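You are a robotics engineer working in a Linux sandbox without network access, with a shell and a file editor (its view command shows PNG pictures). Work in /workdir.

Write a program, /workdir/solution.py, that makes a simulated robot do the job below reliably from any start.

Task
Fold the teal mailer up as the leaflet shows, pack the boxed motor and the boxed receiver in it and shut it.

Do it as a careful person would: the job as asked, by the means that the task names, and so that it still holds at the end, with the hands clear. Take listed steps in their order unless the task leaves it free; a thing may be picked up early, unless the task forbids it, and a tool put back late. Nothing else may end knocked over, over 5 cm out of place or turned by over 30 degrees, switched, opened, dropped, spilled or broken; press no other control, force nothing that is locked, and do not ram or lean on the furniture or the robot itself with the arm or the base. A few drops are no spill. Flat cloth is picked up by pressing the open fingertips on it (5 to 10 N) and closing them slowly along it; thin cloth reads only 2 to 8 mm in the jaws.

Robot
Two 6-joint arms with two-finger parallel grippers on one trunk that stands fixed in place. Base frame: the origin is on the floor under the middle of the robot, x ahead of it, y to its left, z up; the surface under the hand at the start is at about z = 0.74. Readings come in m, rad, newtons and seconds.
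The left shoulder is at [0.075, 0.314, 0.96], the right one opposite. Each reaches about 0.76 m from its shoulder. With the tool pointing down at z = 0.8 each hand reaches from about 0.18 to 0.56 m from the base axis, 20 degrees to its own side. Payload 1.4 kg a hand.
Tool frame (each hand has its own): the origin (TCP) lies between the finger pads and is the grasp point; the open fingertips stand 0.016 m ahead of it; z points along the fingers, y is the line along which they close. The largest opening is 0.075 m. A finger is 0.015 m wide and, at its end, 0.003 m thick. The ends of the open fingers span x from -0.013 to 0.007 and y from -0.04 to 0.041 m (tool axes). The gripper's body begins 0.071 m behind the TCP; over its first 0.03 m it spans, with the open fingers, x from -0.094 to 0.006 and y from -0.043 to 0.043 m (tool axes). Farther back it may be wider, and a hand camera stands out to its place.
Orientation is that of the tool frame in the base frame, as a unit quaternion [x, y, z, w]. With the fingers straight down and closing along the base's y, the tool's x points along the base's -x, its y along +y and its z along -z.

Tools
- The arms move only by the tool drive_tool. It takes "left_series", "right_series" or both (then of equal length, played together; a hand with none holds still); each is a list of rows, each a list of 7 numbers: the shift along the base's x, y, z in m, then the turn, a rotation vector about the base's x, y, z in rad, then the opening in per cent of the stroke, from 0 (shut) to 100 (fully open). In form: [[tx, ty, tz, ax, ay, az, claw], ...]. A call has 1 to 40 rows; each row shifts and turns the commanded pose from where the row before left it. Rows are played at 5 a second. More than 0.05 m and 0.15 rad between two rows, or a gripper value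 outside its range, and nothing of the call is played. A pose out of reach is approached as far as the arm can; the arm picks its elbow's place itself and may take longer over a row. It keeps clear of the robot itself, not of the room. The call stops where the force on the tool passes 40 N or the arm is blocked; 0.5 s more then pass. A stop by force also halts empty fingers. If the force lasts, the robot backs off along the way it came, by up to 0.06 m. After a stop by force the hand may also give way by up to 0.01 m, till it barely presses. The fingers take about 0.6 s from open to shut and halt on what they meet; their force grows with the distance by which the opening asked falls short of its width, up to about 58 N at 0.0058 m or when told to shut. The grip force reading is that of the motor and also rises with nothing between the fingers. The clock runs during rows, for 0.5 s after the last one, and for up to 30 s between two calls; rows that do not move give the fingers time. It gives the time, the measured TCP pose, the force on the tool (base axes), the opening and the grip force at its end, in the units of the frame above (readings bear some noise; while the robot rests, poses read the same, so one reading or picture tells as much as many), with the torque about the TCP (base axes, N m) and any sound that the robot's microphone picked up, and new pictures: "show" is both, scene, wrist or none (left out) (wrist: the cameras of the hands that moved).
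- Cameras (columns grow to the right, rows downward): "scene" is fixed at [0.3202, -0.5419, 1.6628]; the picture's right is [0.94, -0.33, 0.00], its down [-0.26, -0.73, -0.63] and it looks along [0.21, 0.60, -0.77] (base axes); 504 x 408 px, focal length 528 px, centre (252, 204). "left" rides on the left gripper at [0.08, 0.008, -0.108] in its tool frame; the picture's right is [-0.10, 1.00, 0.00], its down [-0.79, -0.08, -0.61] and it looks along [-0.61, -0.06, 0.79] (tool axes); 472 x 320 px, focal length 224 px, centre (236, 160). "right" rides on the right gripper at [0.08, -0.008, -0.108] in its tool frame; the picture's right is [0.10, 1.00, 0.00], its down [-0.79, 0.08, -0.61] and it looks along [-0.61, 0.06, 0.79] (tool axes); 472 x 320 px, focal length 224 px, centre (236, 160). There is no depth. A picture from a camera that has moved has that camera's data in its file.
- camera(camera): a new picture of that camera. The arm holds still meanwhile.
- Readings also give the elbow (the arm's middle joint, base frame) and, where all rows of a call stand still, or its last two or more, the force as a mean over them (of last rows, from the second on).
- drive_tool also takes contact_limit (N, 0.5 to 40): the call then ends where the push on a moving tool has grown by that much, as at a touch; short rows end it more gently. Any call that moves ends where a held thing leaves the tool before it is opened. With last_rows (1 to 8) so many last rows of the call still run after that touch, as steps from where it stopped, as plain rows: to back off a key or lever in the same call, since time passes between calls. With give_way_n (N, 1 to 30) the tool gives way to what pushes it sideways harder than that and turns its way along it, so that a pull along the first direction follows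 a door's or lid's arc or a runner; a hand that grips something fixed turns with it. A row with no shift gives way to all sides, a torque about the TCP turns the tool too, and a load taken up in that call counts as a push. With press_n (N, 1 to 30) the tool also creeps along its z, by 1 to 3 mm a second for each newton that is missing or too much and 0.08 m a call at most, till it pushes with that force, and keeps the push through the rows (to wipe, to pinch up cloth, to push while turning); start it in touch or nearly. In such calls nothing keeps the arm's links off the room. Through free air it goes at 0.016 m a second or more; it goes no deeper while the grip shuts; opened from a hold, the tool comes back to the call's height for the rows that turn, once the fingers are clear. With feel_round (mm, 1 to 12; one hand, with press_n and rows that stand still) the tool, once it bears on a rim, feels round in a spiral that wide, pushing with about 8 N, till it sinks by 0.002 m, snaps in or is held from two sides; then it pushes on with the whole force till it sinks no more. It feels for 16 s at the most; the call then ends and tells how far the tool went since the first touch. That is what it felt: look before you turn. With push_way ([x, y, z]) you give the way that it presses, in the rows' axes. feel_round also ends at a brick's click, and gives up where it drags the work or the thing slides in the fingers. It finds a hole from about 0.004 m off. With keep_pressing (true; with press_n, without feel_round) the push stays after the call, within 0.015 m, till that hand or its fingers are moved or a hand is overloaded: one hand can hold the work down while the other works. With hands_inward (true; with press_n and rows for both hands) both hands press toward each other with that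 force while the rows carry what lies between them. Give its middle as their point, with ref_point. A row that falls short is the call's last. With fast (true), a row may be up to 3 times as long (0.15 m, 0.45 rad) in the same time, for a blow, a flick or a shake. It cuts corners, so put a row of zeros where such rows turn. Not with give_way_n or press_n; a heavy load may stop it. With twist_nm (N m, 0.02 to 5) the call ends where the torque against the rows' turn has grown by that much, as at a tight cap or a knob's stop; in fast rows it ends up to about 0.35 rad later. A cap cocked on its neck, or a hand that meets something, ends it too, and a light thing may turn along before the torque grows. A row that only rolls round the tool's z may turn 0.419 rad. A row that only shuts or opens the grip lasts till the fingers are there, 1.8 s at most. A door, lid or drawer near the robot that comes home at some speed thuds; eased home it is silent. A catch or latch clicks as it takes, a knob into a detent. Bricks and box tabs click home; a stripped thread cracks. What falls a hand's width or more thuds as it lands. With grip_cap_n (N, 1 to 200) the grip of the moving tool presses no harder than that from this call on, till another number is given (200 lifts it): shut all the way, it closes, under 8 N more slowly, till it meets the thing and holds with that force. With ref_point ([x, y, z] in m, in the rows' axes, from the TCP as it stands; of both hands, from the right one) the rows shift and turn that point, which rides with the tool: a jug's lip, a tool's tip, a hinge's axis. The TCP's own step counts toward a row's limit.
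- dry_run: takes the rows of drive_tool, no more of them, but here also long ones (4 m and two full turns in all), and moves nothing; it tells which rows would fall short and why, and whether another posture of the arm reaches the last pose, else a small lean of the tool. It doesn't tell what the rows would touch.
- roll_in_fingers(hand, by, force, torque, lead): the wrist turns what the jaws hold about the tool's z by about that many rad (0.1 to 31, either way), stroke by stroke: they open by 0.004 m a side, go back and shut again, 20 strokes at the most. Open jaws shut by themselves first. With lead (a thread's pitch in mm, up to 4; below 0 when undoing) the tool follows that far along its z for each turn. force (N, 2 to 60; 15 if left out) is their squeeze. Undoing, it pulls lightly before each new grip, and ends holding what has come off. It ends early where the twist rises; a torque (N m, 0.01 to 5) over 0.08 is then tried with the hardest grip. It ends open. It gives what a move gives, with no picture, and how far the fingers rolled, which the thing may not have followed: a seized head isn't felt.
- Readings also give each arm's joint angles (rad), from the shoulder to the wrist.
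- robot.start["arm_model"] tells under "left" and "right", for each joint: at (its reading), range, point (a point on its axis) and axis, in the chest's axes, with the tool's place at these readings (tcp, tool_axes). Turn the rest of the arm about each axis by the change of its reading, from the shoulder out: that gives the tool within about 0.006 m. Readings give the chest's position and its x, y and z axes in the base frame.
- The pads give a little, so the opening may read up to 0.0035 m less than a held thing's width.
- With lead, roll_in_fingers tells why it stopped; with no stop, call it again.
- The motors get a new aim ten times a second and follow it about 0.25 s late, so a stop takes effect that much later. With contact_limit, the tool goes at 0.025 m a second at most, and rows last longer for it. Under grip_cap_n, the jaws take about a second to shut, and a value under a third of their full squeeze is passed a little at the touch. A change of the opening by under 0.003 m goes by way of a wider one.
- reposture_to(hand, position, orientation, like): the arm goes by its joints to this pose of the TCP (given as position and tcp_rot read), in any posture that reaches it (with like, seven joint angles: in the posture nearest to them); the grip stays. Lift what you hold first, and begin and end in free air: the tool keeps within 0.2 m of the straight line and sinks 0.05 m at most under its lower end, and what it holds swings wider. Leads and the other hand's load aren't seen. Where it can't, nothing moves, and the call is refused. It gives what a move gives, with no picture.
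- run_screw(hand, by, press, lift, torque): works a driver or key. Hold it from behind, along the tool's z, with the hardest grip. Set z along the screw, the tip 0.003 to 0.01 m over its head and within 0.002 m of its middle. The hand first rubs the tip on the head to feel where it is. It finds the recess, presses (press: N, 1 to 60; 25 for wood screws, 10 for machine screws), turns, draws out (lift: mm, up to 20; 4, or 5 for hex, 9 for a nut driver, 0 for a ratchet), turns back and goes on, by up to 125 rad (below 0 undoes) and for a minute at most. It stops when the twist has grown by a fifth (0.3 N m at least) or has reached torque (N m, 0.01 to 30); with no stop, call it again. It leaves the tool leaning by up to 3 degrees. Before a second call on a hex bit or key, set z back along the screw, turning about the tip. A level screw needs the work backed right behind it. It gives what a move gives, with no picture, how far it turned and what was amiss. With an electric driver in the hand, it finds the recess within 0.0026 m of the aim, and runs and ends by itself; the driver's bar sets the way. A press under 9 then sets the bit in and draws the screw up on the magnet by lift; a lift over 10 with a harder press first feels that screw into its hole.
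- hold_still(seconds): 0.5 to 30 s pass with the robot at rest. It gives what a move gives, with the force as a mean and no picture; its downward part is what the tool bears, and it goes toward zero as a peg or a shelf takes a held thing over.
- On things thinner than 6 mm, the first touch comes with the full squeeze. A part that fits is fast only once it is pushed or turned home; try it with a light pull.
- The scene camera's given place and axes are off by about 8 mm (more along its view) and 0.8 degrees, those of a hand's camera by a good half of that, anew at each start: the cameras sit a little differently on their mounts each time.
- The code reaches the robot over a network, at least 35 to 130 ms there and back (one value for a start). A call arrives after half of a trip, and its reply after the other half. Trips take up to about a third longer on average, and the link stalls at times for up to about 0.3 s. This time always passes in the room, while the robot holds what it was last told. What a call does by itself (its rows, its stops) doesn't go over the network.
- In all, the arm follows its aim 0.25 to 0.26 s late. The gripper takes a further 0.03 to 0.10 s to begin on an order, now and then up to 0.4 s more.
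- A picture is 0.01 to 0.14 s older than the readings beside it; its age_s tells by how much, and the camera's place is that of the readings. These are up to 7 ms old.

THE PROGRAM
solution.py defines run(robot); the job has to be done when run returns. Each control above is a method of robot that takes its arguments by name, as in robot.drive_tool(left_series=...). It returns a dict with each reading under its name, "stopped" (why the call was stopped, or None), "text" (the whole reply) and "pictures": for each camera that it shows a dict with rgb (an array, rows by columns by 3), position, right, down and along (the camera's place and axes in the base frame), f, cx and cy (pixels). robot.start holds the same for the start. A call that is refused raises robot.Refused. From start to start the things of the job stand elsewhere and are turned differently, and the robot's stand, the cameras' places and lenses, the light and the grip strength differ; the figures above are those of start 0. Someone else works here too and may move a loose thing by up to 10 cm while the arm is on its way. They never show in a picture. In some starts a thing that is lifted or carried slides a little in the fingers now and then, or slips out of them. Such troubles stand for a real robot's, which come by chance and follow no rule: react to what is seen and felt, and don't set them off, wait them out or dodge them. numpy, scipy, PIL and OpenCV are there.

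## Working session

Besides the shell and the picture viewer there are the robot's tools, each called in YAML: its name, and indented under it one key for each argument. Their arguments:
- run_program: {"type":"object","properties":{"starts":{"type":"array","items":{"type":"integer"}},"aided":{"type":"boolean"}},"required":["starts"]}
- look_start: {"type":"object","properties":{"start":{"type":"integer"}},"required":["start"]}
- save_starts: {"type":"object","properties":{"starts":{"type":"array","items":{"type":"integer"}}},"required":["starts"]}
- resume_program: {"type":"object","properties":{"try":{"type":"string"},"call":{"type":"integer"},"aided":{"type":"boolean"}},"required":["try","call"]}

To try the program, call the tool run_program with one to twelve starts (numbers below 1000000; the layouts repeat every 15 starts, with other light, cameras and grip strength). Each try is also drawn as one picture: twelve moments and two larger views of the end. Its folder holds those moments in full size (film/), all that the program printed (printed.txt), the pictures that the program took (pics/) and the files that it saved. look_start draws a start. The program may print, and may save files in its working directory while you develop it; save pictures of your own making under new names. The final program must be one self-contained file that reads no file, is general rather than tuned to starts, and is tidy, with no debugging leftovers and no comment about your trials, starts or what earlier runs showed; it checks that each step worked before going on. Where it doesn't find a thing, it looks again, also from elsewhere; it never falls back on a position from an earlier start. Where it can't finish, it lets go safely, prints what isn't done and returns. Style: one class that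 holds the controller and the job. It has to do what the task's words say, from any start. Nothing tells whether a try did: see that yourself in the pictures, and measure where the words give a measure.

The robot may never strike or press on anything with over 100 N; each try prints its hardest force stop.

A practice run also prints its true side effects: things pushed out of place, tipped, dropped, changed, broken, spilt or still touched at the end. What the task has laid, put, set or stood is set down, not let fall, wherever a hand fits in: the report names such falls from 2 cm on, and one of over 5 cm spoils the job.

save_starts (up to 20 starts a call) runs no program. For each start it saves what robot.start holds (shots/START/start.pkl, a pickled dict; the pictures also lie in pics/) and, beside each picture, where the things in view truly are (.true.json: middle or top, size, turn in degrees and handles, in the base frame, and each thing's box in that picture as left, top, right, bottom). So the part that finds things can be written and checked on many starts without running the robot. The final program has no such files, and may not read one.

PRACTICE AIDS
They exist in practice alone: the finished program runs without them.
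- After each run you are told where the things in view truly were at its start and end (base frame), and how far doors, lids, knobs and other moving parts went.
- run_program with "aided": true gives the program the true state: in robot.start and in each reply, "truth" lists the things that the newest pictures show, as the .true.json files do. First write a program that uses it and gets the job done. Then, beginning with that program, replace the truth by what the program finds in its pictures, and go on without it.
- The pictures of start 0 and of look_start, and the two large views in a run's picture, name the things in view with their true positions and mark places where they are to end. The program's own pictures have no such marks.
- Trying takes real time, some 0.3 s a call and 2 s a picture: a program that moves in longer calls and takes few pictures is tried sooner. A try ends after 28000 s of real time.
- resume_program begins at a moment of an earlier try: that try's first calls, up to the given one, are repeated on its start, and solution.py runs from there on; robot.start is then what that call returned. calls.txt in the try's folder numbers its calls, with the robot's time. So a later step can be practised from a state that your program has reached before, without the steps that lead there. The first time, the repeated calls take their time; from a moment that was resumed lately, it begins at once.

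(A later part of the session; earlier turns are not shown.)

View /workdir/start0/pics/000_scene.png

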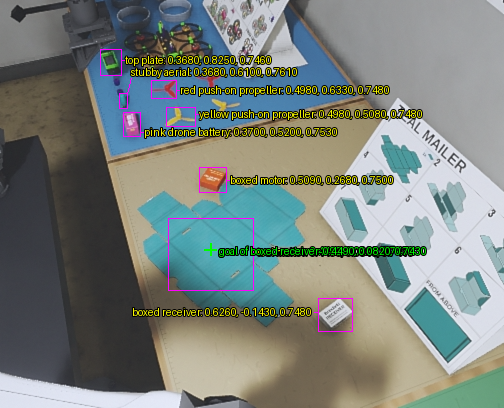

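```bash
cd /workdir/src; cat 2_see.py
```

```text
    # ---- The mailer's model ----

    def build_blank(self):
        """A map of the flat blank's panels, and points along their edges."""
        self.panel_map = np.zeros((720, 840), np.uint8)
        points, normals, owners = [], [], []
        for index, (_, _, _, outline) in enumerate(BLANK.values()):
            outline = np.array(outline, float)
            cv2.fillPoly(self.panel_map, [np.int32(((outline + (210, 110)) * 2 - .5) * 8)], index + 1, shift=3)
            for start, end in zip(outline, np.roll(outline, -1, 0)):
                length = np.linalg.norm(end - start)
                count = int(length / 4)
                points += [start + (end - start) * (k + .5) / count for k in range(count)]
                normals += [np.array([end[1] - start[1], start[0] - end[0], 0]) / length] * count
                owners += [index] * count
        self.edge_points, self.edge_normals, self.edge_owners = map(np.array, (points, normals, owners))
        self.edge_is_cut = self.panel_at(self.edge_points + self.edge_normals[:, :2]) == 0
        self.rides_on = np.eye(len(PANELS), dtype=bool)
        for index, (parent, *_) in enumerate(BLANK.values()):
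            if parent:
                self.rides_on[index] |= self.rides_on[PANELS.index(parent)]

    def panel_at(self, points):
        cells = np.clip((points + (210, 110)) * 2, 0, (839, 719)).astype(int)
        return self.panel_map[cells[..., 1], cells[..., 0]]

    def mailer(self, state=None):
        """The state holds the mailer's x, y and yaw, then the angle of each crease."""
        x, y, yaw = (self.state if state is None else state)[:3]
        return frame(spin(Z * yaw), (x, y, TABLE))

    def angle(self, panel):
        return np.degrees(self.state[2 + PANELS.index(panel)])

    def expect(self, panel, degrees, doubt):
        """Note where a crease should now stand, give or take `doubt` degrees."""
        index = 2 + PANELS.index(panel)
        self.state[index] = np.radians(degrees)
        self.spread[index], self.spread[:, index] = 0, 0
        self.spread[index, index] = np.radians(doubt) ** 2

    def panel_frames(self, state):
        """For each panel: where its flat coordinates lie, its crease's axis and a point on that."""
        frames, axes, pivots = [self.mailer(state)], [Z], [self.mailer(state)[:3, 3]]
        for (parent, away, crease, _), angle in zip(list(BLANK.values())[1:], state[3:]):
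            held_by, axis, pivot = frames[PANELS.index(parent)], cross(away, Z), away * crease + Z * CARD / 2
            frames.append(held_by @ hinge(axis, pivot, angle))
            axes.append(held_by[:3, :3] @ axis)
            pivots.append(carry(held_by, pivot))
        return np.array(frames), np.array(axes), np.array(pivots)

    def depths(self, frames, eye, targets):
        """Where the rays from the eye meet each panel, as a share of the way to their targets."""
        result = np.full((len(frames), len(targets)), np.inf)
        for index, pose in enumerate(frames):
            start, rays = (eye - pose[:3, 3]) @ pose[:3, :3], (targets - eye) @ pose[:3, :3]
            for face in (0, CARD):
                share = (face - start[2]) / np.where(np.abs(rays[:, 2]) < 1e-6, 1e-6, rays[:, 2])
                hit = (share > 0) & (self.panel_at(start[:2] + rays[:, :2] * share[:, None]) == index + 1)
                result[index, hit] = np.minimum(result[index, hit], share[hit])
        return result

    # ---- Pictures ----

    @staticmethod
    def given_camera(picture):
        axes = np.array([picture[key] for key in ('right', 'down', 'along')]).T
        return frame(Rotation.from_matrix(axes).as_matrix(), np.array(picture['position']) * 1e3)

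    def wrist_camera(self, arm, tip, errors):
        return tip @ nudge(arm.mount, errors[22:])

    def take(self, side):
        """A view from a hand's camera, or with side 0 from the scene camera."""
        name = HANDS.get(side, 'scene')
        reply = self.robot.camera(camera=name)
        picture = reply['pictures'][name]
        self.calls += 1  #D
        self.keep_truth(reply)  #D
        rgb = picture['rgb'].astype(np.float32)
        red, green, blue = np.moveaxis(rgb, 2, 0)
        teal = (np.clip(((green - red) / (green + red + 10) - .06) / .14, 0, 1)
                * np.clip((.14 - np.abs((blue - green) / (blue + green + 10) + .01)) / .04, 0, 1))
        view = SimpleNamespace(side=side, rgb=rgb, teal=teal, tint=green - red, focal=picture['f'],
                               centre=np.array([picture['cx'], picture['cy']]) - .5)
        if side:
            arm = self.arms[side]
            arm.local = np.zeros(6)
            tip = self.true_pose(arm, arm.joints)
            view.joints, view.pivot = arm.joints, tip[:3, 3]
            view.camera, view.doubt = self.wrist_camera(arm, tip, arm.errors), np.r_[[1.2] * 3, [.004] * 3]
        else:
            given = self.given_camera(picture)
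            view.pivot = given[:3, 3]
            view.camera, view.doubt = nudge(given, self.scene_error), np.r_[[1] * 3, [.001] * 3]
        view.twist = np.zeros(6)
        view.hidden = self.robot_mask(view)
        return view

    @staticmethod
    def camera_of(view):
        pivot = frame(place=view.pivot)
        return nudge(pivot, view.twist) @ np.linalg.inv(pivot) @ view.camera

    def project(self, view, points):
        local = carry(np.linalg.inv(self.camera_of(view)), points)
        return view.centre + view.focal * local[..., :2] / np.maximum(local[..., 2:], 5)

    def on_level(self, view, pixels, height):
        """The points at a height over the table that these pixels show."""
        camera = self.camera_of(view)
        rays = np.c_[(pixels - view.centre) / view.focal, np.ones(len(pixels))] @ camera[:3, :3].T
        return camera[:3, 3] + rays * ((TABLE + height - camera[2, 3]) / np.minimum(rays[:, 2], -1e-3))[:, None]

    @staticmethod
    def hand_shape(width):
        """Convex pieces of a hand, by their corners in the tip's frame."""
        def block(*spans):
            return np.stack(np.meshgrid(*spans), -1).reshape(-1, 3)
        pieces = [block((-102, 7), (-47, 47), (-102, -76)), block((-74, -14), (-30, 30), (-215, -100)),
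                  block((-100, 7), (-28 - width / 2, 28 + width / 2), (-80, -72))]
        for sign in (1, -1):
            cuts = [block((least, 6), sign * (width / 2 + np.array([0, thick])), [-behind])
                    for behind, least, thick in FINGER]
            pieces += [np.vstack(pair) for pair in zip(cuts, cuts[1:])]
        return pieces + [block((-15, 75), (-13, 13), (-144, -134)), block((72, 106), (-20, 20), (-152, -120))]

    def robot_mask(self, view):
        """The part of a picture that the robot may cover."""
        mask = np.zeros(view.teal.shape, np.uint8)
        cube = np.stack(np.meshgrid(*[(-1, 1)] * 3), -1).reshape(-1, 3)
        to_camera = np.linalg.inv(view.camera)
        for side, arm in self.arms.items():
            tip = self.true_pose(arm, arm.joints)
            pieces = [carry(tip, piece) for piece in self.hand_shape(arm.width)]
            if side == view.side:
                pieces = pieces[:-2]
            else:
                points = self.chain(arm, arm.joints)[1]
                pieces += [np.vstack([a + 36 * cube, b + 36 * cube]) for a, b in zip(points, points[1:])]
            for piece in pieces:
                piece = piece[carry(to_camera, piece)[:, 2] > 10]
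                if len(piece) > 2:
                    pixels = np.clip(self.project(view, piece), -3000, 3000).astype(np.int32)
                    cv2.fillConvexPoly(mask, cv2.convexHull(pixels), 1)
        return cv2.dilate(mask, np.ones((7, 7), np.uint8))

    @staticmethod
    def sample(image, pixels, outside=0):
        return map_coordinates(image, [pixels[..., 1], pixels[..., 0]], order=1, cval=outside)

    def visible_edges(self, view, state):
        """The edge points that should show in a view as a step from teal to another colour."""
        frames, axes, pivots = self.panel_frames(state)
        eye = self.camera_of(view)[:3, 3]
        poses = frames[self.edge_owners]
        upper = np.einsum('ni,ni->n', eye - poses[:, :3, 3], poses[:, :3, 2]) > CARD / 2
        points = np.einsum('nij,nj->ni', poses[:, :3, :3], np.c_[self.edge_points, CARD * upper]) + poses[:, :3, 3]
        normals = np.einsum('nij,nj->ni', poses[:, :3, :3], self.edge_normals)
        pixels = self.project(view, points)
        keep = np.flatnonzero(self.sample(view.hidden, pixels, 1) == 0)
        points, normals, pixels, faces = points[keep], normals[keep], pixels[keep], poses[keep, :3, 2]
        along = self.project(view, points + cross(faces, normals)) - pixels
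        across = along[:, ::-1] * (1, -1) / np.maximum(np.linalg.norm(along, axis=1), 1e-6)[:, None]
        zoom = np.einsum('ni,ni->n', self.project(view, points + normals) - pixels, across)
        across *= np.sign(zoom)[:, None]
        back = points + faces * np.where(upper[keep], -CARD, CARD)[:, None]
        rim = np.einsum('ni,ni->n', self.project(view, back) - pixels, across)
        distance = np.linalg.norm(points - eye, axis=1)
        camera = self.camera_of(view)
        outward = across @ camera[:3, :2].T * (distance / view.focal)[:, None]
        inside, outside = np.split(self.depths(frames, eye, np.vstack(
            [points - 1.5 * outward, points + (2 + np.maximum(rim, 0))[:, None] * outward])), 2, axis=1)
        owners = self.edge_owners[keep]
        own = inside[owners, np.arange(len(keep))]
        cut = self.edge_is_cut[keep]
        usable = (np.isfinite(own) & (inside.min(0) > own - 1 / distance) & (np.abs(zoom) > .1)
                  & np.where(cut, (rim > 1.2) & (outside.min(0) > 1) | np.isinf(outside.min(0)),
                             (rim < 0) & np.isinf(outside.min(0))))
        return SimpleNamespace(points=points[usable], pixels=pixels[usable], across=across[usable],
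                               owners=owners[usable], axes=axes, pivots=pivots)

    def find_steps(self, view, edges, reach):
        """For each edge point, how far off the nearest clear step lies and how clear it is."""
        span = int(min(30, 2.5 * reach.max() + 2))
        offsets = np.arange(-span - 2, span + 2.1, .5)
        line = edges.pixels[:, None] + edges.across[:, None] * offsets[:, None]
        teal, tint = self.sample(view.teal, line, np.nan), self.sample(view.tint, line)
        teal[self.sample(view.hidden, line) > 0] = np.nan
        step = np.nan_to_num(np.minimum(teal[:, :-8], teal[:, 1:-7] + .3) - np.minimum(teal[:, 6:-2], teal[:, 8:]))
        step *= np.clip((tint[:, 3:-5] - tint[:, 5:-3]) / (.25 * np.abs(tint[:, :-8]) + 3), 0, 2) / 4 + .5
        rows = np.arange(len(step))
        best = np.argmax(step * np.exp(-.5 * (offsets[4:-4] / (1.5 * reach[:, None] + 1.5)) ** 2), axis=1)
        window = np.minimum.accumulate(tint[rows[:, None], best[:, None] + np.arange(9)][:, 1:], axis=1)
        share = (window - window[:, -1:]) / (window[:, :1] - window[:, -1:] + 1e-3)
        return offsets[best] + .25 + share.sum(1) / 2, np.clip((step[rows, best] - .2) / .4, 0, 1)

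    def edge_slopes(self, view, edges):
        """How each edge point moves across its edge with the state and with the camera."""
        camera = self.camera_of(view)
        local = carry(np.linalg.inv(camera), edges.points)
        pull = np.c_[edges.across, -np.einsum('ni,ni->n', edges.across, local[:, :2]) / local[:, 2]]
        pull = pull * (view.focal / local[:, 2:]) @ camera[:3, :3].T
        swing = cross(edges.axes, edges.points[:, None] - edges.pivots)
        by_state = np.c_[pull[:, :2], np.einsum('nki,ni->nk', swing, pull) * self.rides_on[edges.owners]]
        return by_state, -np.c_[pull, cross(edges.points - view.pivot, pull)]

    def fit(self, views, state, spread, start=None, widths=(12, 8, 5, 3, 2, 1.2, .8, .8)):
        """Fit the model's edges to the views. Gives the state, its spread and the share of edges found."""
        size = len(state)
        prior = np.diag(np.r_[np.zeros(size), np.concatenate([view.doubt ** 2 for view in views])])
        prior[:size, :size] = spread
        mean = np.r_[state, np.zeros(6 * len(views))]
        guess = np.r_[state if start is None else start, np.concatenate([view.twist for view in views])]
        for width in widths:
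            matrix = np.linalg.inv(prior)
            vector = matrix @ (mean - guess)
            found, sought = np.zeros((2, len(PANELS)))
            for number, view in enumerate(views):
                edges = view.edges = self.visible_edges(view, guess[:size])
                if not len(edges.points):
                    continue
                slopes = np.zeros((len(edges.points), len(guess)))
                slopes[:, :size], slopes[:, size + 6 * number:][:, :6] = self.edge_slopes(view, edges)
                reach = np.clip(np.sqrt(np.einsum('ni,ij,nj->n', slopes, prior, slopes)), .8, width)
                misses, clear = self.find_steps(view, edges, reach)
                weights = clear / (1 + (misses / reach) ** 2) ** 2 / (reach + .4) ** 2
                matrix += slopes.T @ (slopes * weights[:, None])
                vector += slopes.T @ (weights * misses)
                view.hits = (clear > .3) & (np.abs(misses) < 1.5)
                found += np.bincount(edges.owners, view.hits, len(PANELS))
                sought += np.bincount(edges.owners, minlength=len(PANELS))
            guess = guess + np.linalg.solve(matrix, vector)
            for view, twist in zip(views, guess[size:].reshape(-1, 6)):
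                view.twist = twist
        return SimpleNamespace(state=guess[:size], spread=np.linalg.inv(matrix)[:size, :size], found=found,
                               sought=sought, share=found.sum() / max(sought.sum(), 30),
                               certainty=matrix[size:, size:])

    def silhouette(self, view, state):
        mask = np.zeros(view.teal.shape, np.uint8)
        to_camera = np.linalg.inv(self.camera_of(view))
        for pose, (*_, outline) in zip(self.panel_frames(state)[0], BLANK.values()):
            points = carry(pose, np.c_[outline, np.full(len(outline), CARD / 2)])
            points = points[carry(to_camera, points)[:, 2] > 10]
            if len(points) > 2:
                cv2.fillPoly(mask, [np.int32(np.clip(self.project(view, points), -3000, 3000) * 8)], 1, shift=3)
        return mask

    def from_above(self, view, image, middle, half, cell):
        """An image redrawn as a map of the table about `middle`, rows along x and columns along y."""
        ticks = np.arange(-half, half + 1, cell)
        grid = np.stack(np.meshgrid(middle[0] + ticks, middle[1] + ticks, [TABLE + CARD], indexing='ij'), -1)
        pixels = self.project(view, grid[:, :, 0]).astype(np.float32)
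        return cv2.remap(image.astype(np.float32), pixels[..., 0], pixels[..., 1], cv2.INTER_LINEAR)

    def search(self, views, state, half, yaws):
        """The state with the place and yaw at which the mailer best covers the teal in the views."""
        cell, size = 4, 252
        maps = [self.from_above(view, (2 * view.teal - 1) * (1 - view.hidden), state, half + size, cell)
                for view in views]
        best = (-np.inf, state)
        for yaw in yaws:
            trial = np.r_[state[:2], state[2] + np.radians(yaw), state[3:]]
            score = 0
            for view, evidence in zip(views, maps):
                if state[3:].any():
                    shape = self.from_above(view, self.silhouette(view, trial), state, size, cell)
                else:
                    ticks = np.arange(-size, size + 1, cell)
                    flat = np.stack(np.meshgrid(ticks, ticks, indexing='ij'), -1) @ spin(Z * trial[2])[:2, :2]
                    shape = np.float32(self.panel_at(flat) > 0)
                score = score + cv2.matchTemplate(evidence, shape, cv2.TM_CCORR)
            trial[:2] += np.array(np.unravel_index(np.argmax(score), score.shape)) * cell - half
            best = max(best, (score.max(), trial), key=lambda pair: pair[0])
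        return best[1]

    def look(self, *sides, shift=4):
        """Update the mailer's model from these cameras; it may have slid by `shift` mm."""
        since = self.calls  #D
        views = [self.take(side) for side in sides]
        spread = self.spread + np.diag(np.r_[shift, shift, shift / 150, [.01] * (len(PANELS) - 1)] ** 2)
        start = self.state.copy()
        true = self.true_angles(since)  #D
        self.save_look(views, spread, true)  #D
        for p, a in true.items(): start[2 + PANELS.index(p)] = np.radians(a)  #D
        self.state = start  #D
        fit = self.fit(views, self.state, spread, start)
        self.report(views, fit, true)  #D
        if fit.share > .6:
            self.state, self.spread = fit.state, fit.spread
            for view in views:
                if view.side:
                    self.arms[view.side].local = view.twist
        for arm in self.arms.values():
            arm.goal = self.true_pose(arm, arm.wanted)
```

```bash
cd /workdir/src; cat 3_cal.py 4_lay.py 5_tools.py 9_tail.py
```

```text
    # ---- Learning the arms' and cameras' errors from the flat blank ----

    def sight(self, view, rough):
        """Place a hand's camera against the flat blank, for the calibration."""
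        view.doubt = np.r_[[15] * 3, [.05] * 3] if rough else np.r_[[5] * 3, [.02] * 3]
        still = np.eye(len(self.state)) * 1e-10
        state = self.search([view], self.state, 60, range(-9, 10, 3)) if rough else self.state
        fit = self.fit([view], state, still, widths=(16, 12, 8, 8, 5, 5, 3, 2, 1.2, .8, .8))
        self.log('sight', view.side, fit.share, fit.sought.sum(), view.twist[:3], view.twist[3:] * 1e3)  #D
        if fit.share > .75 and fit.found.sum() > 70:
            noise = np.linalg.inv(fit.certainty) + np.diag(np.r_[[.7] * 3, [.0025] * 3] ** 2)
            self.sightings[-1].append((view.side, view.joints, np.linalg.cholesky(np.linalg.inv(noise)).T,
                                       np.linalg.inv(self.mailer(state)) @ self.camera_of(view)))

    def tip_corners(self, width):
        return np.array([(TIP_CORNER + Y * width / 2) * (1, sign, 1) for sign in (1, -1)])

    def find_fingertips(self, side, views):
        """The pixels of both open fingertips, in what the views of a hand have in common."""
        arm, view = self.arms[side], views[0]
        colours = np.array([each.rgb[..., ::2] - each.rgb[..., 1:2] for each in views])
        colourful = np.median(np.linalg.norm(colours, axis=3), axis=0)
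        local = carry(np.linalg.inv(arm.mount), self.tip_corners(arm.width))
        found = []
        for guess in view.centre + view.focal * local[:, :2] / local[:, 2:]:
            corner = np.int32(guess) - (30, 30)
            patch = cv2.resize(colourful[corner[1]:, corner[0]:][:70, :60], None, fx=4, fy=4)
            grey = np.uint8(patch < (np.percentile(patch, 3) + np.percentile(patch, 60)) / 2)
            _, labels, stats, _ = cv2.connectedComponentsWithStats(cv2.morphologyEx(grey, cv2.MORPH_OPEN, np.ones((3, 3))))
            if len(stats) < 2:
                return None
            rows, columns = np.nonzero(labels == 1 + np.argmax(stats[1:, cv2.CC_STAT_AREA]))
            found.append(corner + np.array([columns[rows < rows.min() + 8].mean() + .5, rows.min()]) / 4 - .5)
        found = np.array(found)
        self.log('tips', side, found.ravel())  #D
        return (found - view.centre) / view.focal, arm.width

    def solve_errors(self):
        """The arms' errors, and the blank's places, that explain all sightings best."""
        def sighting(side, joints, weight, camera, values):
            arm, errors = self.arms[side], values[:count]
            seen = self.mailer(values[count:]) @ camera @ np.linalg.inv(self.wrist_camera(arm, np.eye(4), errors))
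            return weight @ twist_between(self.true_pose(arm, joints, errors), seen)

        def fingertips(side, rays, width, errors):
            camera = self.wrist_camera(self.arms[side], np.eye(4), errors)
            local = carry(np.linalg.inv(camera), self.tip_corners(width))
            return (local[:, :2] / local[:, 2:] - rays).ravel() / .0015

        count = len(ERROR_SPREAD)
        own = {RIGHT: np.arange(count), LEFT: count + np.arange(count)}
        terms = [(partial(fingertips, side, *seen), own[side]) for side, seen in self.fingertips.items() if seen]
        for place, sightings in enumerate(self.sightings):
            terms += [(partial(sighting, *seen), np.r_[own[seen[0]], 2 * count + 3 * place + np.arange(3)])
                      for seen in sightings]
        values = np.concatenate([self.arms[RIGHT].errors, self.arms[LEFT].errors] + self.blank_places)
        mean = np.r_[np.zeros(2 * count), values[2 * count:]]
        spread = np.r_[ERROR_SPREAD, ERROR_SPREAD, [30, 30, .1] * len(self.sightings)]
        for tolerance in (1e3, 30, 6, 6):
            matrix, vector = np.eye(len(values)), (mean - values) / spread
            allm = []  #D
            for term, used in terms:
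                misfit = term(values[used])
                slopes = np.array([term(values[used] + step) - misfit for step in np.diag(spread[used] * 1e-3)]) * 1e3
                weight = 1 / (1 + misfit @ misfit / tolerance ** 2)
                matrix[np.ix_(used, used)] += weight * slopes @ slopes.T
                vector[used] -= weight * slopes @ misfit
                allm.append(np.linalg.norm(misfit))  #D
            values = values + spread * np.linalg.solve(matrix, vector)
        for side, arm in self.arms.items():
            arm.errors = values[own[side]]
            arm.goal = self.true_pose(arm, arm.wanted)
        self.blank_places = list(values[2 * count:].reshape(-1, 3))
        self.state[:3] = self.blank_places[-1]
        self.log('solved', np.percentile(allm, [50, 90, 100]), np.sqrt(np.mean((values / spread)[:2 * count] ** 2)), self.state[:2], np.degrees(self.state[2]))  #D

    def square_frame(self, place):
        """A frame on the table that lies as the mailer's does when its lid is farthest from the robot."""
        return self.mailer(np.r_[place[:2], -np.pi / 2])

    def reachable(self, side, point):
        try:
            return self.joints_for(self.arms[side], point.pose, USUAL_POSTURE)[2] < 2.65
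        except Failed:
            return False

    def calibrate(self, viewpoints):
        """Look at the flat blank from several places and learn where hands and cameras truly are."""
        origin = self.square_frame(carry(self.mailer(), BLANK_MIDDLE))
        self.sightings.append([])
        self.blank_places.append(self.state[:3].copy())
        views = {side: [] for side in HANDS}
        for number, (place, angles) in enumerate(viewpoints):
            points = {side: self.at(side, place, attitude(*angles), STROKE, origin=origin) for side in HANDS}
            points = {side: [point] for side, point in points.items() if self.reachable(side, point)}
            if points:
                self.move(points)
            for side in points:
                views[side].append(self.take(side))
                self.sight(views[side][-1], rough=len(views[side]) < 3)
            if number < 2:
                self.solve_errors()
        for side in HANDS:
            if len(views[side]) > 2 and not self.fingertips.get(side):
                self.fingertips[side] = self.find_fingertips(side, views[side])
        self.solve_errors()
        if min(sum(seen[0] == side for seen in self.sightings[-1]) for side in HANDS) < 2:
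            raise Failed('the hand cameras did not find the blank')
        view = self.take(0)
        view.doubt = np.r_[[12] * 3, [.015] * 3]
        if self.fit([view], self.state, np.eye(len(self.state)) * 1e-10).share > .6:
            self.scene_error = self.scene_error + view.twist
        self.log('scene', self.scene_error[:3], self.scene_error[3:] * 1e3)  #D

    # ---- Laying things out ----

    def find_blank(self):
        origin = self.square_frame((300, 0))
        self.move({side: [self.at(side, (200, 0, 200), attitude(10, 30, 30), STROKE, origin=origin)] for side in HANDS})
        views = [self.take(side) for side in (0, RIGHT, LEFT)]
        self.state[:3] = 450, 0, 0
        self.state = self.search(views, self.state, 280, range(0, 360, 6))
        self.log('found', self.state[:2], np.degrees(self.state[2]))  #D

    def drag_blank(self, target):
        """Slide the flat blank under both hands' fingertips until it lies square at the target."""
        final = carry(self.square_frame(target), BLANK_MIDDLE)
        for _ in range(9):
            middle = carry(self.mailer(), BLANK_MIDDLE)
            swing = wrap(-90 - np.degrees(self.state[2]))
            if abs(swing) < 3 and np.linalg.norm(final - middle) < 9:
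                return
            swing = np.clip(swing, -60, 60)

            def stroke(side, share, height, push=(0, 0, 0)):
                place = turn(Z, side * swing * (share - .5)) @ (62, 0, height)
                return self.at(side, place, attitude(28, 65, 5), push=push,
                               origin=self.square_frame(middle + (final - middle) * share))

            def pressed(side, share, drag):
                point = stroke(side, share, CARD, (0, 0, -4))
                way = stroke(side, share + .01, CARD).pose[:3, 3] - point.pose[:3, 3]
                point.push = point.push + drag * way / (np.linalg.norm(way) + .01)
                return point

            self.move({side: [stroke(side, 0, 45), stroke(side, 0, 12)] for side in HANDS})
            self.move({side: [stroke(side, 0, CARD), pressed(side, 0, 0)] for side in HANDS}, 4)
            self.move({side: [pressed(side, share, 2.5) for share in np.linspace(0, 1, 9)] for side in HANDS}, 8)
            self.move({side: [stroke(side, 1, CARD), stroke(side, 1, 15)] for side in HANDS}, 6)
            origin = self.square_frame(final)
            self.move({side: [self.at(side, (100, -70, 90), attitude(15, 40, 20), origin=origin)] for side in HANDS})
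            self.state[2] += np.radians(swing)
            self.state[:2] += (final - carry(self.mailer(), BLANK_MIDDLE))[:2]
            self.look(RIGHT, LEFT, shift=15)
        raise Failed('the blank does not follow the fingertips')

    # ---- Handling card ----

    def lie(self, side, name, degrees=None):
        """Where a panel's flat coordinates lie for the right hand, at its own or another angle."""
        panel = name if name in BLANK else (name, side)
        state = self.state.copy()
        if degrees is not None:
            state[2 + PANELS.index(panel)] = np.radians(degrees)
        mirror = np.diag([side, 1., 1, 1])
        return mirror @ np.linalg.inv(self.mailer()) @ self.panel_frames(state)[0][PANELS.index(panel)] @ mirror

    @staticmethod
    def ahead(axes, way, finger=None):
        """How far the end of the shut fingers, or of one finger, reaches along `way` from its middle."""
        return np.abs(way @ axes) @ (6, 2.5 if finger is None else 1.25, 0)

    def against(self, side, name, point, axes, push=(0, 0, 0), gap=0):
        """A waypoint with the shut fingertips behind a point of a panel and the fingers just touching
        its outer face or its edge; `push` is in the panel's axes."""
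        panel = self.lie(side, name)
        local = FINGER_EDGES @ (panel[:3, :3].T @ axes).T + (*point, 0)
        behind = self.panel_at(local[:, :2]) == 1 + PANELS.index(name if name in BLANK else (name, RIGHT))
        return self.at(side, carry(panel, (*point, -gap - local[behind, 2].max())), axes, push=panel[:3, :3] @ push)

    def hold(self, side, place, axes, force=15):
        """Pin the card to the table with shut fingers."""
        x, y, z = place
        z += self.ahead(axes, Z)
        self.move({side: [self.at(side, (x, y, z) - axes[:, 2] * 45, axes), self.at(side, (x, y, z + 6), axes)]})
        self.move({side: [self.at(side, (x, y, z), axes), self.at(side, (x, y, z), axes, push=-force * Z)]}, 4)

    def let_go(self, side, rise=15):
        self.move({side: [self.here(side), self.here(side, rise * Z)]}, 8)

    def pry(self, side, name, edge, outward, axes, degrees, force, opening=60):
        """Lift a flat panel by the friction of one fingertip on its edge."""
        lower = axes[:, 1] * -np.sign(axes[2, 1]) * (opening / 2 + 1.25)
        offset = outward * self.ahead(axes, outward, 1) + Z * self.ahead(axes, Z, 1) - lower

        def go(pace, *steps):
            path = []
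            for angle, gap, rise, inward, up in steps:
                panel = self.lie(side, name, angle)
                path.append(self.at(side, carry(panel, edge) + offset + gap * outward + rise * Z, axes, opening,
                                    panel[:3, :3] @ (up * Z - inward * outward)))
            self.move({side: path}, pace)

        go(35, (0, 12, 35, 0, 0), (0, 7, 6, 0, 0))
        self.look(side)
        go(4, (0, 7, 0, 0, 0), (0, 7, 0, 0, -4))
        go(3, (0, 0, 0, 2.5, -4), (0, 0, 0, force + 2.5, -3.5))
        go(3, (0, 0, 0, force, -1), (0, 0, 0, force, 0),
           *[(angle, 0, 0, force, force * .4) for angle in np.linspace(0, degrees, 5)[1:]])
        self.log(self.peek(side))  #D
        go(6, (degrees * .6, 0, 0, force / 2, 0), (degrees / 2, 0, 0, 0, 0), (degrees / 2, 20, 0, 0, 0))

    def note(self, side, name, degrees, doubt=8):
        self.expect(name if name in BLANK else (name, side), degrees, doubt)

    def pinch(self, side, name, degrees, point, axes, opening=0, back=0):
        """A waypoint with the fingers about a panel that stands at this angle; `axes` are given for the flat panel."""
        panel = self.lie(side, name, degrees)
        return self.at(side, carry(panel, (*point, CARD / 2) - back * axes[:, 2]), panel[:3, :3] @ axes, opening)

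    def scoop(self, side, name, point, depth, axes, slope=42):
        """Slip a finger under a panel that stands a little open, and grip it `depth` inside its edge."""
        opening, grip = 24, self.lie(side, name, slope)
        edge = (*point, 0) - depth * axes[:, 2]
        tool = grip[:3, :3] @ axes

        def under(degrees, back=0, rise=0):
            tip = carry(self.lie(side, name, degrees), edge) + depth * tool[:, 2] - back * axes[:, 2]
            tip[2] = max(tip[2], 1 + self.ahead(tool, Z, 1)) + rise
            return self.at(side, tip + grip[:3, 2] * opening / 2, tool, opening)

        rest = self.angle(name if name in BLANK else (name, side))
        self.move({side: [under(rest, depth + 22, 40), under(rest, depth + 10, 3)]})
        self.move({side: [under(rest, depth + 4), under(rest), under((rest + slope) / 2)]}, 4)
        self.log('scoop', self.peek(side))  #D
        self.move({side: [self.pinch(side, name, slope, point, axes, opening) for opening in (12, 0, 0)]}, 4)
        self.note(side, name, slope)


def run(robot):
    MailerJob(robot).run()
```

```bash
cd /workdir/src; cat dev.py mk.py ed.py; cat ../dev/sim.py ../dev/l.sh ../dev/v.py; cat x/a.py x/b.py
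```

```text
    # ---- development ----
    calls = 0
    verbose = True
    truth = {}
    out = None

    def log(self, *a):
        if MailerJob.out is None:
            MailerJob.out = open('log.txt', 'w')
        f = lambda v: np.array2string(v, precision=1, suppress_small=True, max_line_width=200) if isinstance(v, np.ndarray) else (f'{v:.2f}' if isinstance(v, float) else str(v))
        print(self.calls, *map(f, a), file=MailerJob.out, flush=True)

    def keep_truth(self, reply):
        for t in reply.get('truth') or []:
            self.truth[t['name']] = dict(t, call=self.calls)

    def true_angles(self, since):
        out = {}
        for p in PANELS[1:]:
            n = p if isinstance(p, str) else HANDS[p[1]] + ' ' + p[0]
            n = n.replace('wing', 'lid wing').replace('top', 'wall top').replace('outer', 'outer wall').replace('inner', 'inner wall')
            n = {'front': 'front wall', 'back': 'back wall', 'tuck': 'tuck flap'}.get(n, n)
            t = self.truth.get('teal mailer ' + n)
            if t and t['call'] > since:
                out[p] = t['now']
        return out

    @staticmethod
    def short(p):
        return p if isinstance(p, str) else 'RL'[p[1] < 0] + ''.join(w[0] for w in p[0].split())

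    def trace(self, paths):
        M = self.mailer()
        for side in paths if self.verbose else ():
            arm = self.arms[side]
            mirror = np.array([side, 1, 1])
            err = (self.true_pose(arm, arm.joints)[:3, 3] - arm.goal[:3, 3]) @ M[:3, :3] * mirror
            ex = [l[:260].replace("out of reach, approached as far as the arm can","OOR") for l in self.reading['text'].split('\n') if not l.startswith(('left_', 'right_', 'left joints', 'right joints', 'time_s', 'chest', 'stops so far'))]
            self.log(' ', arm.name[0], self.tip(side), 'e', err, 'F', self.felt(side) @ M[:3, :3] * mirror, 'w%.0f' % arm.width, *ex, *(['GAP %.0f' % self.gap()] if self.gap() < 35 else []))

    def mark(self, name):
        import pickle
        d = {k: v for k, v in vars(self).items() if k not in ('robot', 'reading', 'panel_map', 'edge_points', 'edge_normals', 'edge_owners', 'edge_is_cut')}
        pickle.dump(d, open(f'mark_{name}.pkl', 'wb'))
        self.log('MARK', name, 't=%.0f' % self.reading['time_s'])

    def overlay(self, view, state, name):
        im = cv2.resize(np.uint8(255 * (view.rgb / 255) ** .8), None, fx=2, fy=2, interpolation=cv2.INTER_CUBIC)
        if hasattr(view, 'hits') and len(view.hits) == len(view.edges.points):
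            for p, h in zip(self.visible_edges(view, state).pixels if 0 else view.edges.pixels, view.hits):
                cv2.circle(im, tuple(np.int32((p * 2 + .5) * 8)), 8, (255, 255, 0) if h else (255, 0, 0), -1, shift=3)
        cv2.drawContours(im, cv2.findContours(cv2.resize(view.hidden, None, fx=2, fy=2), cv2.RETR_LIST, cv2.CHAIN_APPROX_SIMPLE)[0], -1, (120, 120, 255))
        cv2.imwrite(name, im[..., ::-1])

    def save_look(self, views, spread, true):
        import pickle
        vs = [dict(vars(v), rgb=np.uint8(v.rgb), teal=None, tint=None) for v in views]
        pickle.dump((vs, self.state.copy(), spread, true), open(f'look_{self.calls:03d}.pkl', 'wb'))

    def report(self, views, fit, true):
        d = (fit.state[:2] - self.state[:2])
        a = np.degrees(fit.state[3:]); sd = np.degrees(np.sqrt(np.diag(fit.spread)[3:]))
        txt = ' '.join(f"{self.short(p)}={v:.0f}" + (f"~{s:.0f}" if s > 2.5 else '') + (f"({true[p]:.0f})" if p in true else '') for p, v, s in zip(PANELS[1:], a, sd) if abs(v) > 2.5 or abs(true.get(p, 0)) > 1.5)
        self.log('LOOK', [v.side for v in views], '%.2f/%d' % (fit.share, fit.sought.sum()), fit.state[:2], '%.1f' % wrap(np.degrees(fit.state[2])), 'd', d, txt)
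        for v in views:
            self.overlay(v, fit.state, f'v{self.calls:03d}_{HANDS.get(v.side, "scene")[0]}.jpg')

    def peek(self, *sides):
        since = self.calls
        for side in sides:
            self.calls += 1
            self.keep_truth(self.robot.camera(camera=HANDS.get(side, 'scene')))
        t = self.truth.get('teal mailer', {})
        return ' '.join([str(t.get('centre')), str(t.get('yaw'))] + [f'{self.short(p)}={a:.1f}' for p, a in self.true_angles(since).items() if abs(a) > .45])

    _clouds = {}

    def cloud(self, w):
        from scipy.spatial import ConvexHull
        w = int(round(w / 5) * 5)
        if w not in self._clouds:
            P = []
            for piece in self.hand_shape(w):
                for t in piece[ConvexHull(piece).simplices].astype(float):
                    n = int(max(np.linalg.norm(t[0] - t[1]), np.linalg.norm(t[0] - t[2]), np.linalg.norm(t[1] - t[2])) / 9) + 1
                    P += [t[0] + (t[1] - t[0]) * i / n + (t[2] - t[0]) * j / n for i in range(n + 1) for j in range(n + 1 - i)]
            P = np.array(P)
            self._clouds[w] = P[np.unique(np.round(P / 8), axis=0, return_index=True)[1]]
        return self._clouds[w]

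    def body(self, arm, joints):
        pose, p, ax = self.chain(arm, joints)
        links = np.vstack([np.linspace(a, b, 14) for a, b in [(p[2], p[3]), (p[3], p[4]), (p[4], p[5]), (p[4] - 30 * ax[4], p[4] + 30 * ax[4])]])
        return carry(pose, self.cloud(arm.width)), links

    def gap(self, joints=None):
        from scipy.spatial import cKDTree
        if joints is None:
            shift = lambda arm: self.true_pose(arm, arm.joints) @ np.linalg.inv(self.chain(arm, arm.joints)[0])
            a, b = [[carry(shift(arm), q) for q in self.body(arm, arm.joints)] for arm in self.arms.values()]
        else:
            a, b = [self.body(arm, q) for arm, q in zip(self.arms.values(), joints)]
        return min(cKDTree(a[i]).query(b[k], distance_upper_bound=160)[0].min() - 36 * (i + k) for i in (0, 1) for k in (0, 1))

#!/usr/bin/env python3
"""mk.py final | mk.py [exp.py] [RUN mark]"""
import sys,glob,base64,zlib,os,pickle
os.chdir('/workdir/src');a=sys.argv[1:]
parts=sorted(glob.glob('[0-8]*_*.py'));body=''.join(open(p).read() for p in parts)
if a==['final']:
    s=''.join(l for l in (body+open('9_tail.py').read()).splitlines(True) if not l.rstrip().endswith('#D'))
else:
    s=body+open('dev.py').read()
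    if a and a[0].endswith('.py'): s+='\n'+open('x/'+a.pop(0)).read()
    else: s+='\ndef exp(job): job.run()\n'
    if a:
        d=glob.glob(f'/workdir/runs/{a[0]}*')[0];raw=open(f'{d}/mark_{a[1]}.pkl','rb').read()
        s+=f'''
def run(robot):
    import pickle,zlib,base64
    job=MailerJob.__new__(MailerJob);vars(job).update(pickle.loads(zlib.decompress(base64.b64decode({base64.b64encode(zlib.compress(raw))!r}))))
    job.robot,job.reading=robot,robot.start;job.build_blank()
    for arm in job.arms.values(): job.read_arm(arm)
    exp(job)
'''
        print('resume',d[9:],pickle.loads(raw)['calls'])
    else: s+='\ndef run(robot):\n    exp(MailerJob(robot))\n'
open(os.environ.get('OUT','/workdir/solution.py'),'w').write(s)
import re
def sub(path,old,new):
    s=open(path).read();assert s.count(old)==1,(path,old,s.count(old));open(path,'w').write(s.replace(old,new))
def fn(path,name,new):
    "replace a def (method or function) by name"
    s=open(path).read()
    m=re.search(r'^( *)(@staticmethod\n *)?def '+name+r'\(',s,re.M);assert m,name
    ind=m.group(1);e=re.compile(r'\n\n+(?= {0,%d}\S)'%len(ind)).search(s,m.end())
    end=e.start()+1 if e else len(s.rstrip('\n'))+1
    open(path,'w').write(s[:m.start()]+new.strip('\n')+'\n'+s[end:] if new.strip() else s[:m.start()]+s[end:].lstrip('\n'))
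#!/usr/bin/env python3
"""dry-run solution.py offline on a fake robot that goes where it is told (finds unreachable poses and crashes)"""
import sys,os,pickle,glob,numpy as np,runpy,traceback
from scipy.spatial.transform import Rotation
os.makedirs('/tmp/sim',exist_ok=True);os.chdir('/tmp/sim')
G=runpy.run_path('/workdir/solution.py');MJ=G['MailerJob']
st=pickle.load(open('/workdir/shots/3/start.pkl','rb'))
class Rb:
    start=st;t=0
    def drive_tool(s,**k):
        s.t+=.2*max(len(v) for n,v in k.items() if n.endswith('series'))+.7
        return dict(st,stopped=None,text='',time_s=s.t)
    def hold_still(s,**k): return dict(st,stopped=None,text='',time_s=s.t)
def read_arm(self,arm):
    if not hasattr(arm,'wanted'): return old(self,arm)
    arm.joints=arm.wanted;arm.read=self.chain(arm,arm.joints)[0];arm.width=arm.opening
old=MJ.read_arm;MJ.read_arm=read_arm
MJ.peek=lambda s,*a:'';MJ.look=lambda s,*a,**k:True;MJ.mark=lambda s,n:None
def trace(self,paths):
    for a in self.arms.values():
        if not hasattr(a,'rows'): a.rows=[(a.wanted,self.solve(a,a.aim,a.wanted)[0],a.opening)]
    rows=[a.rows if a.side in paths else a.rows[-1:] for a in self.arms.values()]
    n=max(map(len,rows));g=[];m=[]
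    for i in sorted({*range(0,n,2),n-1}):
        r=[x[min(i,len(x)-1)] for x in rows]
        for a,x in zip(self.arms.values(),r): a.width=x[2]
        g.append([self.gap([x[k] for x in r]) for k in (0,1)]+[i])
    g=np.array(g);w=[]
    for a,rr in zip(self.arms.values(),rows):
        if a.side in paths:
            q=np.array([x[k] for x in rr for k in (0,1)]);mg=np.minimum(q-a.limits[:,0],np.minimum(a.limits[:,1],[9,9,2.75,9,9,9])-q).min(0)
            if mg.min()<.12: w.append(f'{a.name[0]}J{mg.argmin()+1} {mg.min():.2f}')
    for k,nm in enumerate(('GAP','AIMGAP')):
        if g[:,k].min()<(12,22)[k]: w.append(f'{nm} {g[:,k].min():.0f}@{g[g[:,k].argmin(),2]:.0f}/{n}')
    if os.environ.get('V'): print(self.calls,g.round().tolist())
    if w: print(self.calls,[f'{f.name}:{f.lineno}' for f in traceback.extract_stack()[-5:-2] if 'solution' in f.filename],*w)
MJ.trace=trace
MJ.log=lambda s,*a:print(*a) if a and a[0]=='UNREACH' else None
r=Rb()
try: G['run'](r);print('ok t=%.0f'%r.t)
except Exception: print(traceback.format_exc(limit=-5)[-900:])
#!/bin/bash
# print the log of the newest (or given) run
d=$(ls -d /workdir/runs/${1:-}* | tail -1); echo $d; sed 's/  */ /g; s/\[ /[/g; s/ \]/]/g' $d/log.txt
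#!/usr/bin/env python3
# v.py RUN scale cols glob[:crop]...  (looks in the run folder and its pics)
import sys,glob
from PIL import Image,ImageDraw
d=sorted(glob.glob('/workdir/runs/'+sys.argv[1]+'*'))[0];sc=float(sys.argv[2]);c=int(sys.argv[3]);ims=[]
for n in sys.argv[4:]:
    n,*crop=n.split(':')
    for f in sorted(glob.glob(f'{d}/{n}*.jpg')) or sorted(glob.glob(f'{d}/pics/{n}*.png')) or sorted(glob.glob(f'{d}/{n}*.png')):
        im=Image.open(f).convert('RGB');k=2 if f.endswith('jpg') else 1
        if crop: im=im.crop([int(v)*k for v in crop[0].split(',')])
        s=sc*472/im.width;im=im.resize((int(im.width*s),int(im.height*s)),Image.LANCZOS)
        ImageDraw.Draw(im).text((3,3),f.split('/')[-1][:-4],fill=(255,0,255));ims.append(im)
W=max(i.width for i in ims);rows=[ims[i:i+c] for i in range(0,len(ims),c)]
M=Image.new('RGB',(W*c,sum(max(i.height for i in r) for r in rows)));y=0
for r in rows:
    for k,i in enumerate(r): M.paste(i,(k*W,y))
    y+=max(i.height for i in r)
M.save('/workdir/pics/a.png')
def exp(j):
    import pickle,re
    rng=np.random.default_rng(0);arm=j.arms[RIGHT];j.state[:3]=400,0,-np.pi/2;out=[]
    while len(out)<90:
        a=(rng.uniform(0,60),rng.uniform(-20,100),rng.uniform(-40,110),rng.uniform(-30,0));p=np.array([rng.uniform(-40,220),40,rng.uniform(10,160)])
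        if a[0]>45 and p[2]<40: continue
        try:
            qs=[j.joints_for(arm,j.at(RIGHT,p,attitude(*a)).pose,USUAL_POSTURE)]
        except Failed: continue
        P=j.chain(arm,qs[0])[0]
        tw=twist_between(*(x@frame(place=-TIP_AHEAD*Z) for x in (arm.aim,P)))
        rows=[[*(tw[:3]/1e3),*tw[3:],0]]+[[-.008,0,0,0,0,0,0]]*36
        t=j.robot.dry_run(right_series=np.array(rows,float).tolist())['text']
        m=re.search(r'\(row (\d+): ([^;]*)',t)
        k=int(m.group(1)) if m else 37
        q=qs[0]
        for i in range(k): q=j.solve(arm,frame(place=(-8*i,0,0))@P,q)[0]
        out.append((k,m.group(2) if m else 'ok',q))
    pickle.dump(out,open('probe.pkl','wb'))
def exp(j):
    R,L=RIGHT,LEFT
    j.let_go(L,30);j.hold(L,(-8,10,3),attitude(45,80,50),16)
    j.pry(R,'front',(28,-100.1,0),-Y,attitude(15,0,90,-25),40,6,24)
    j.expect('front',18,8)
    j.look(R)
    j.mark('fpried')
    A=attitude(90,0,90,-15)
    j.scoop(R,'front',(30,-84),16,A)
    j.let_go(L,20);j.move({L:[j.at(L,(120,0,120),attitude(25,80,20))]})
    j.log(j.peek(L))
    for th in (70,90,102,112):
        j.move({R:[j.pinch(R,'front',t,(30,-84),turn(Z,np.interp(t,(42,118),(0,0)))@A) for t in (th-10,th)]},6);j.log(th,j.peek(L))
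    j.move({R:[j.pinch(R,'front',t,(30,-84),A) for t in (100,80,62)]},10)
    j.move({R:[j.pinch(R,'front',62,(30,-84),A,30),j.pinch(R,'front',62,(30,-84),A,30),j.pinch(R,'front',62,(30,-84),A,30,50)]},10)
    j.expect('front',60,8)
    j.look(R,L)
    j.mark('walls')
```

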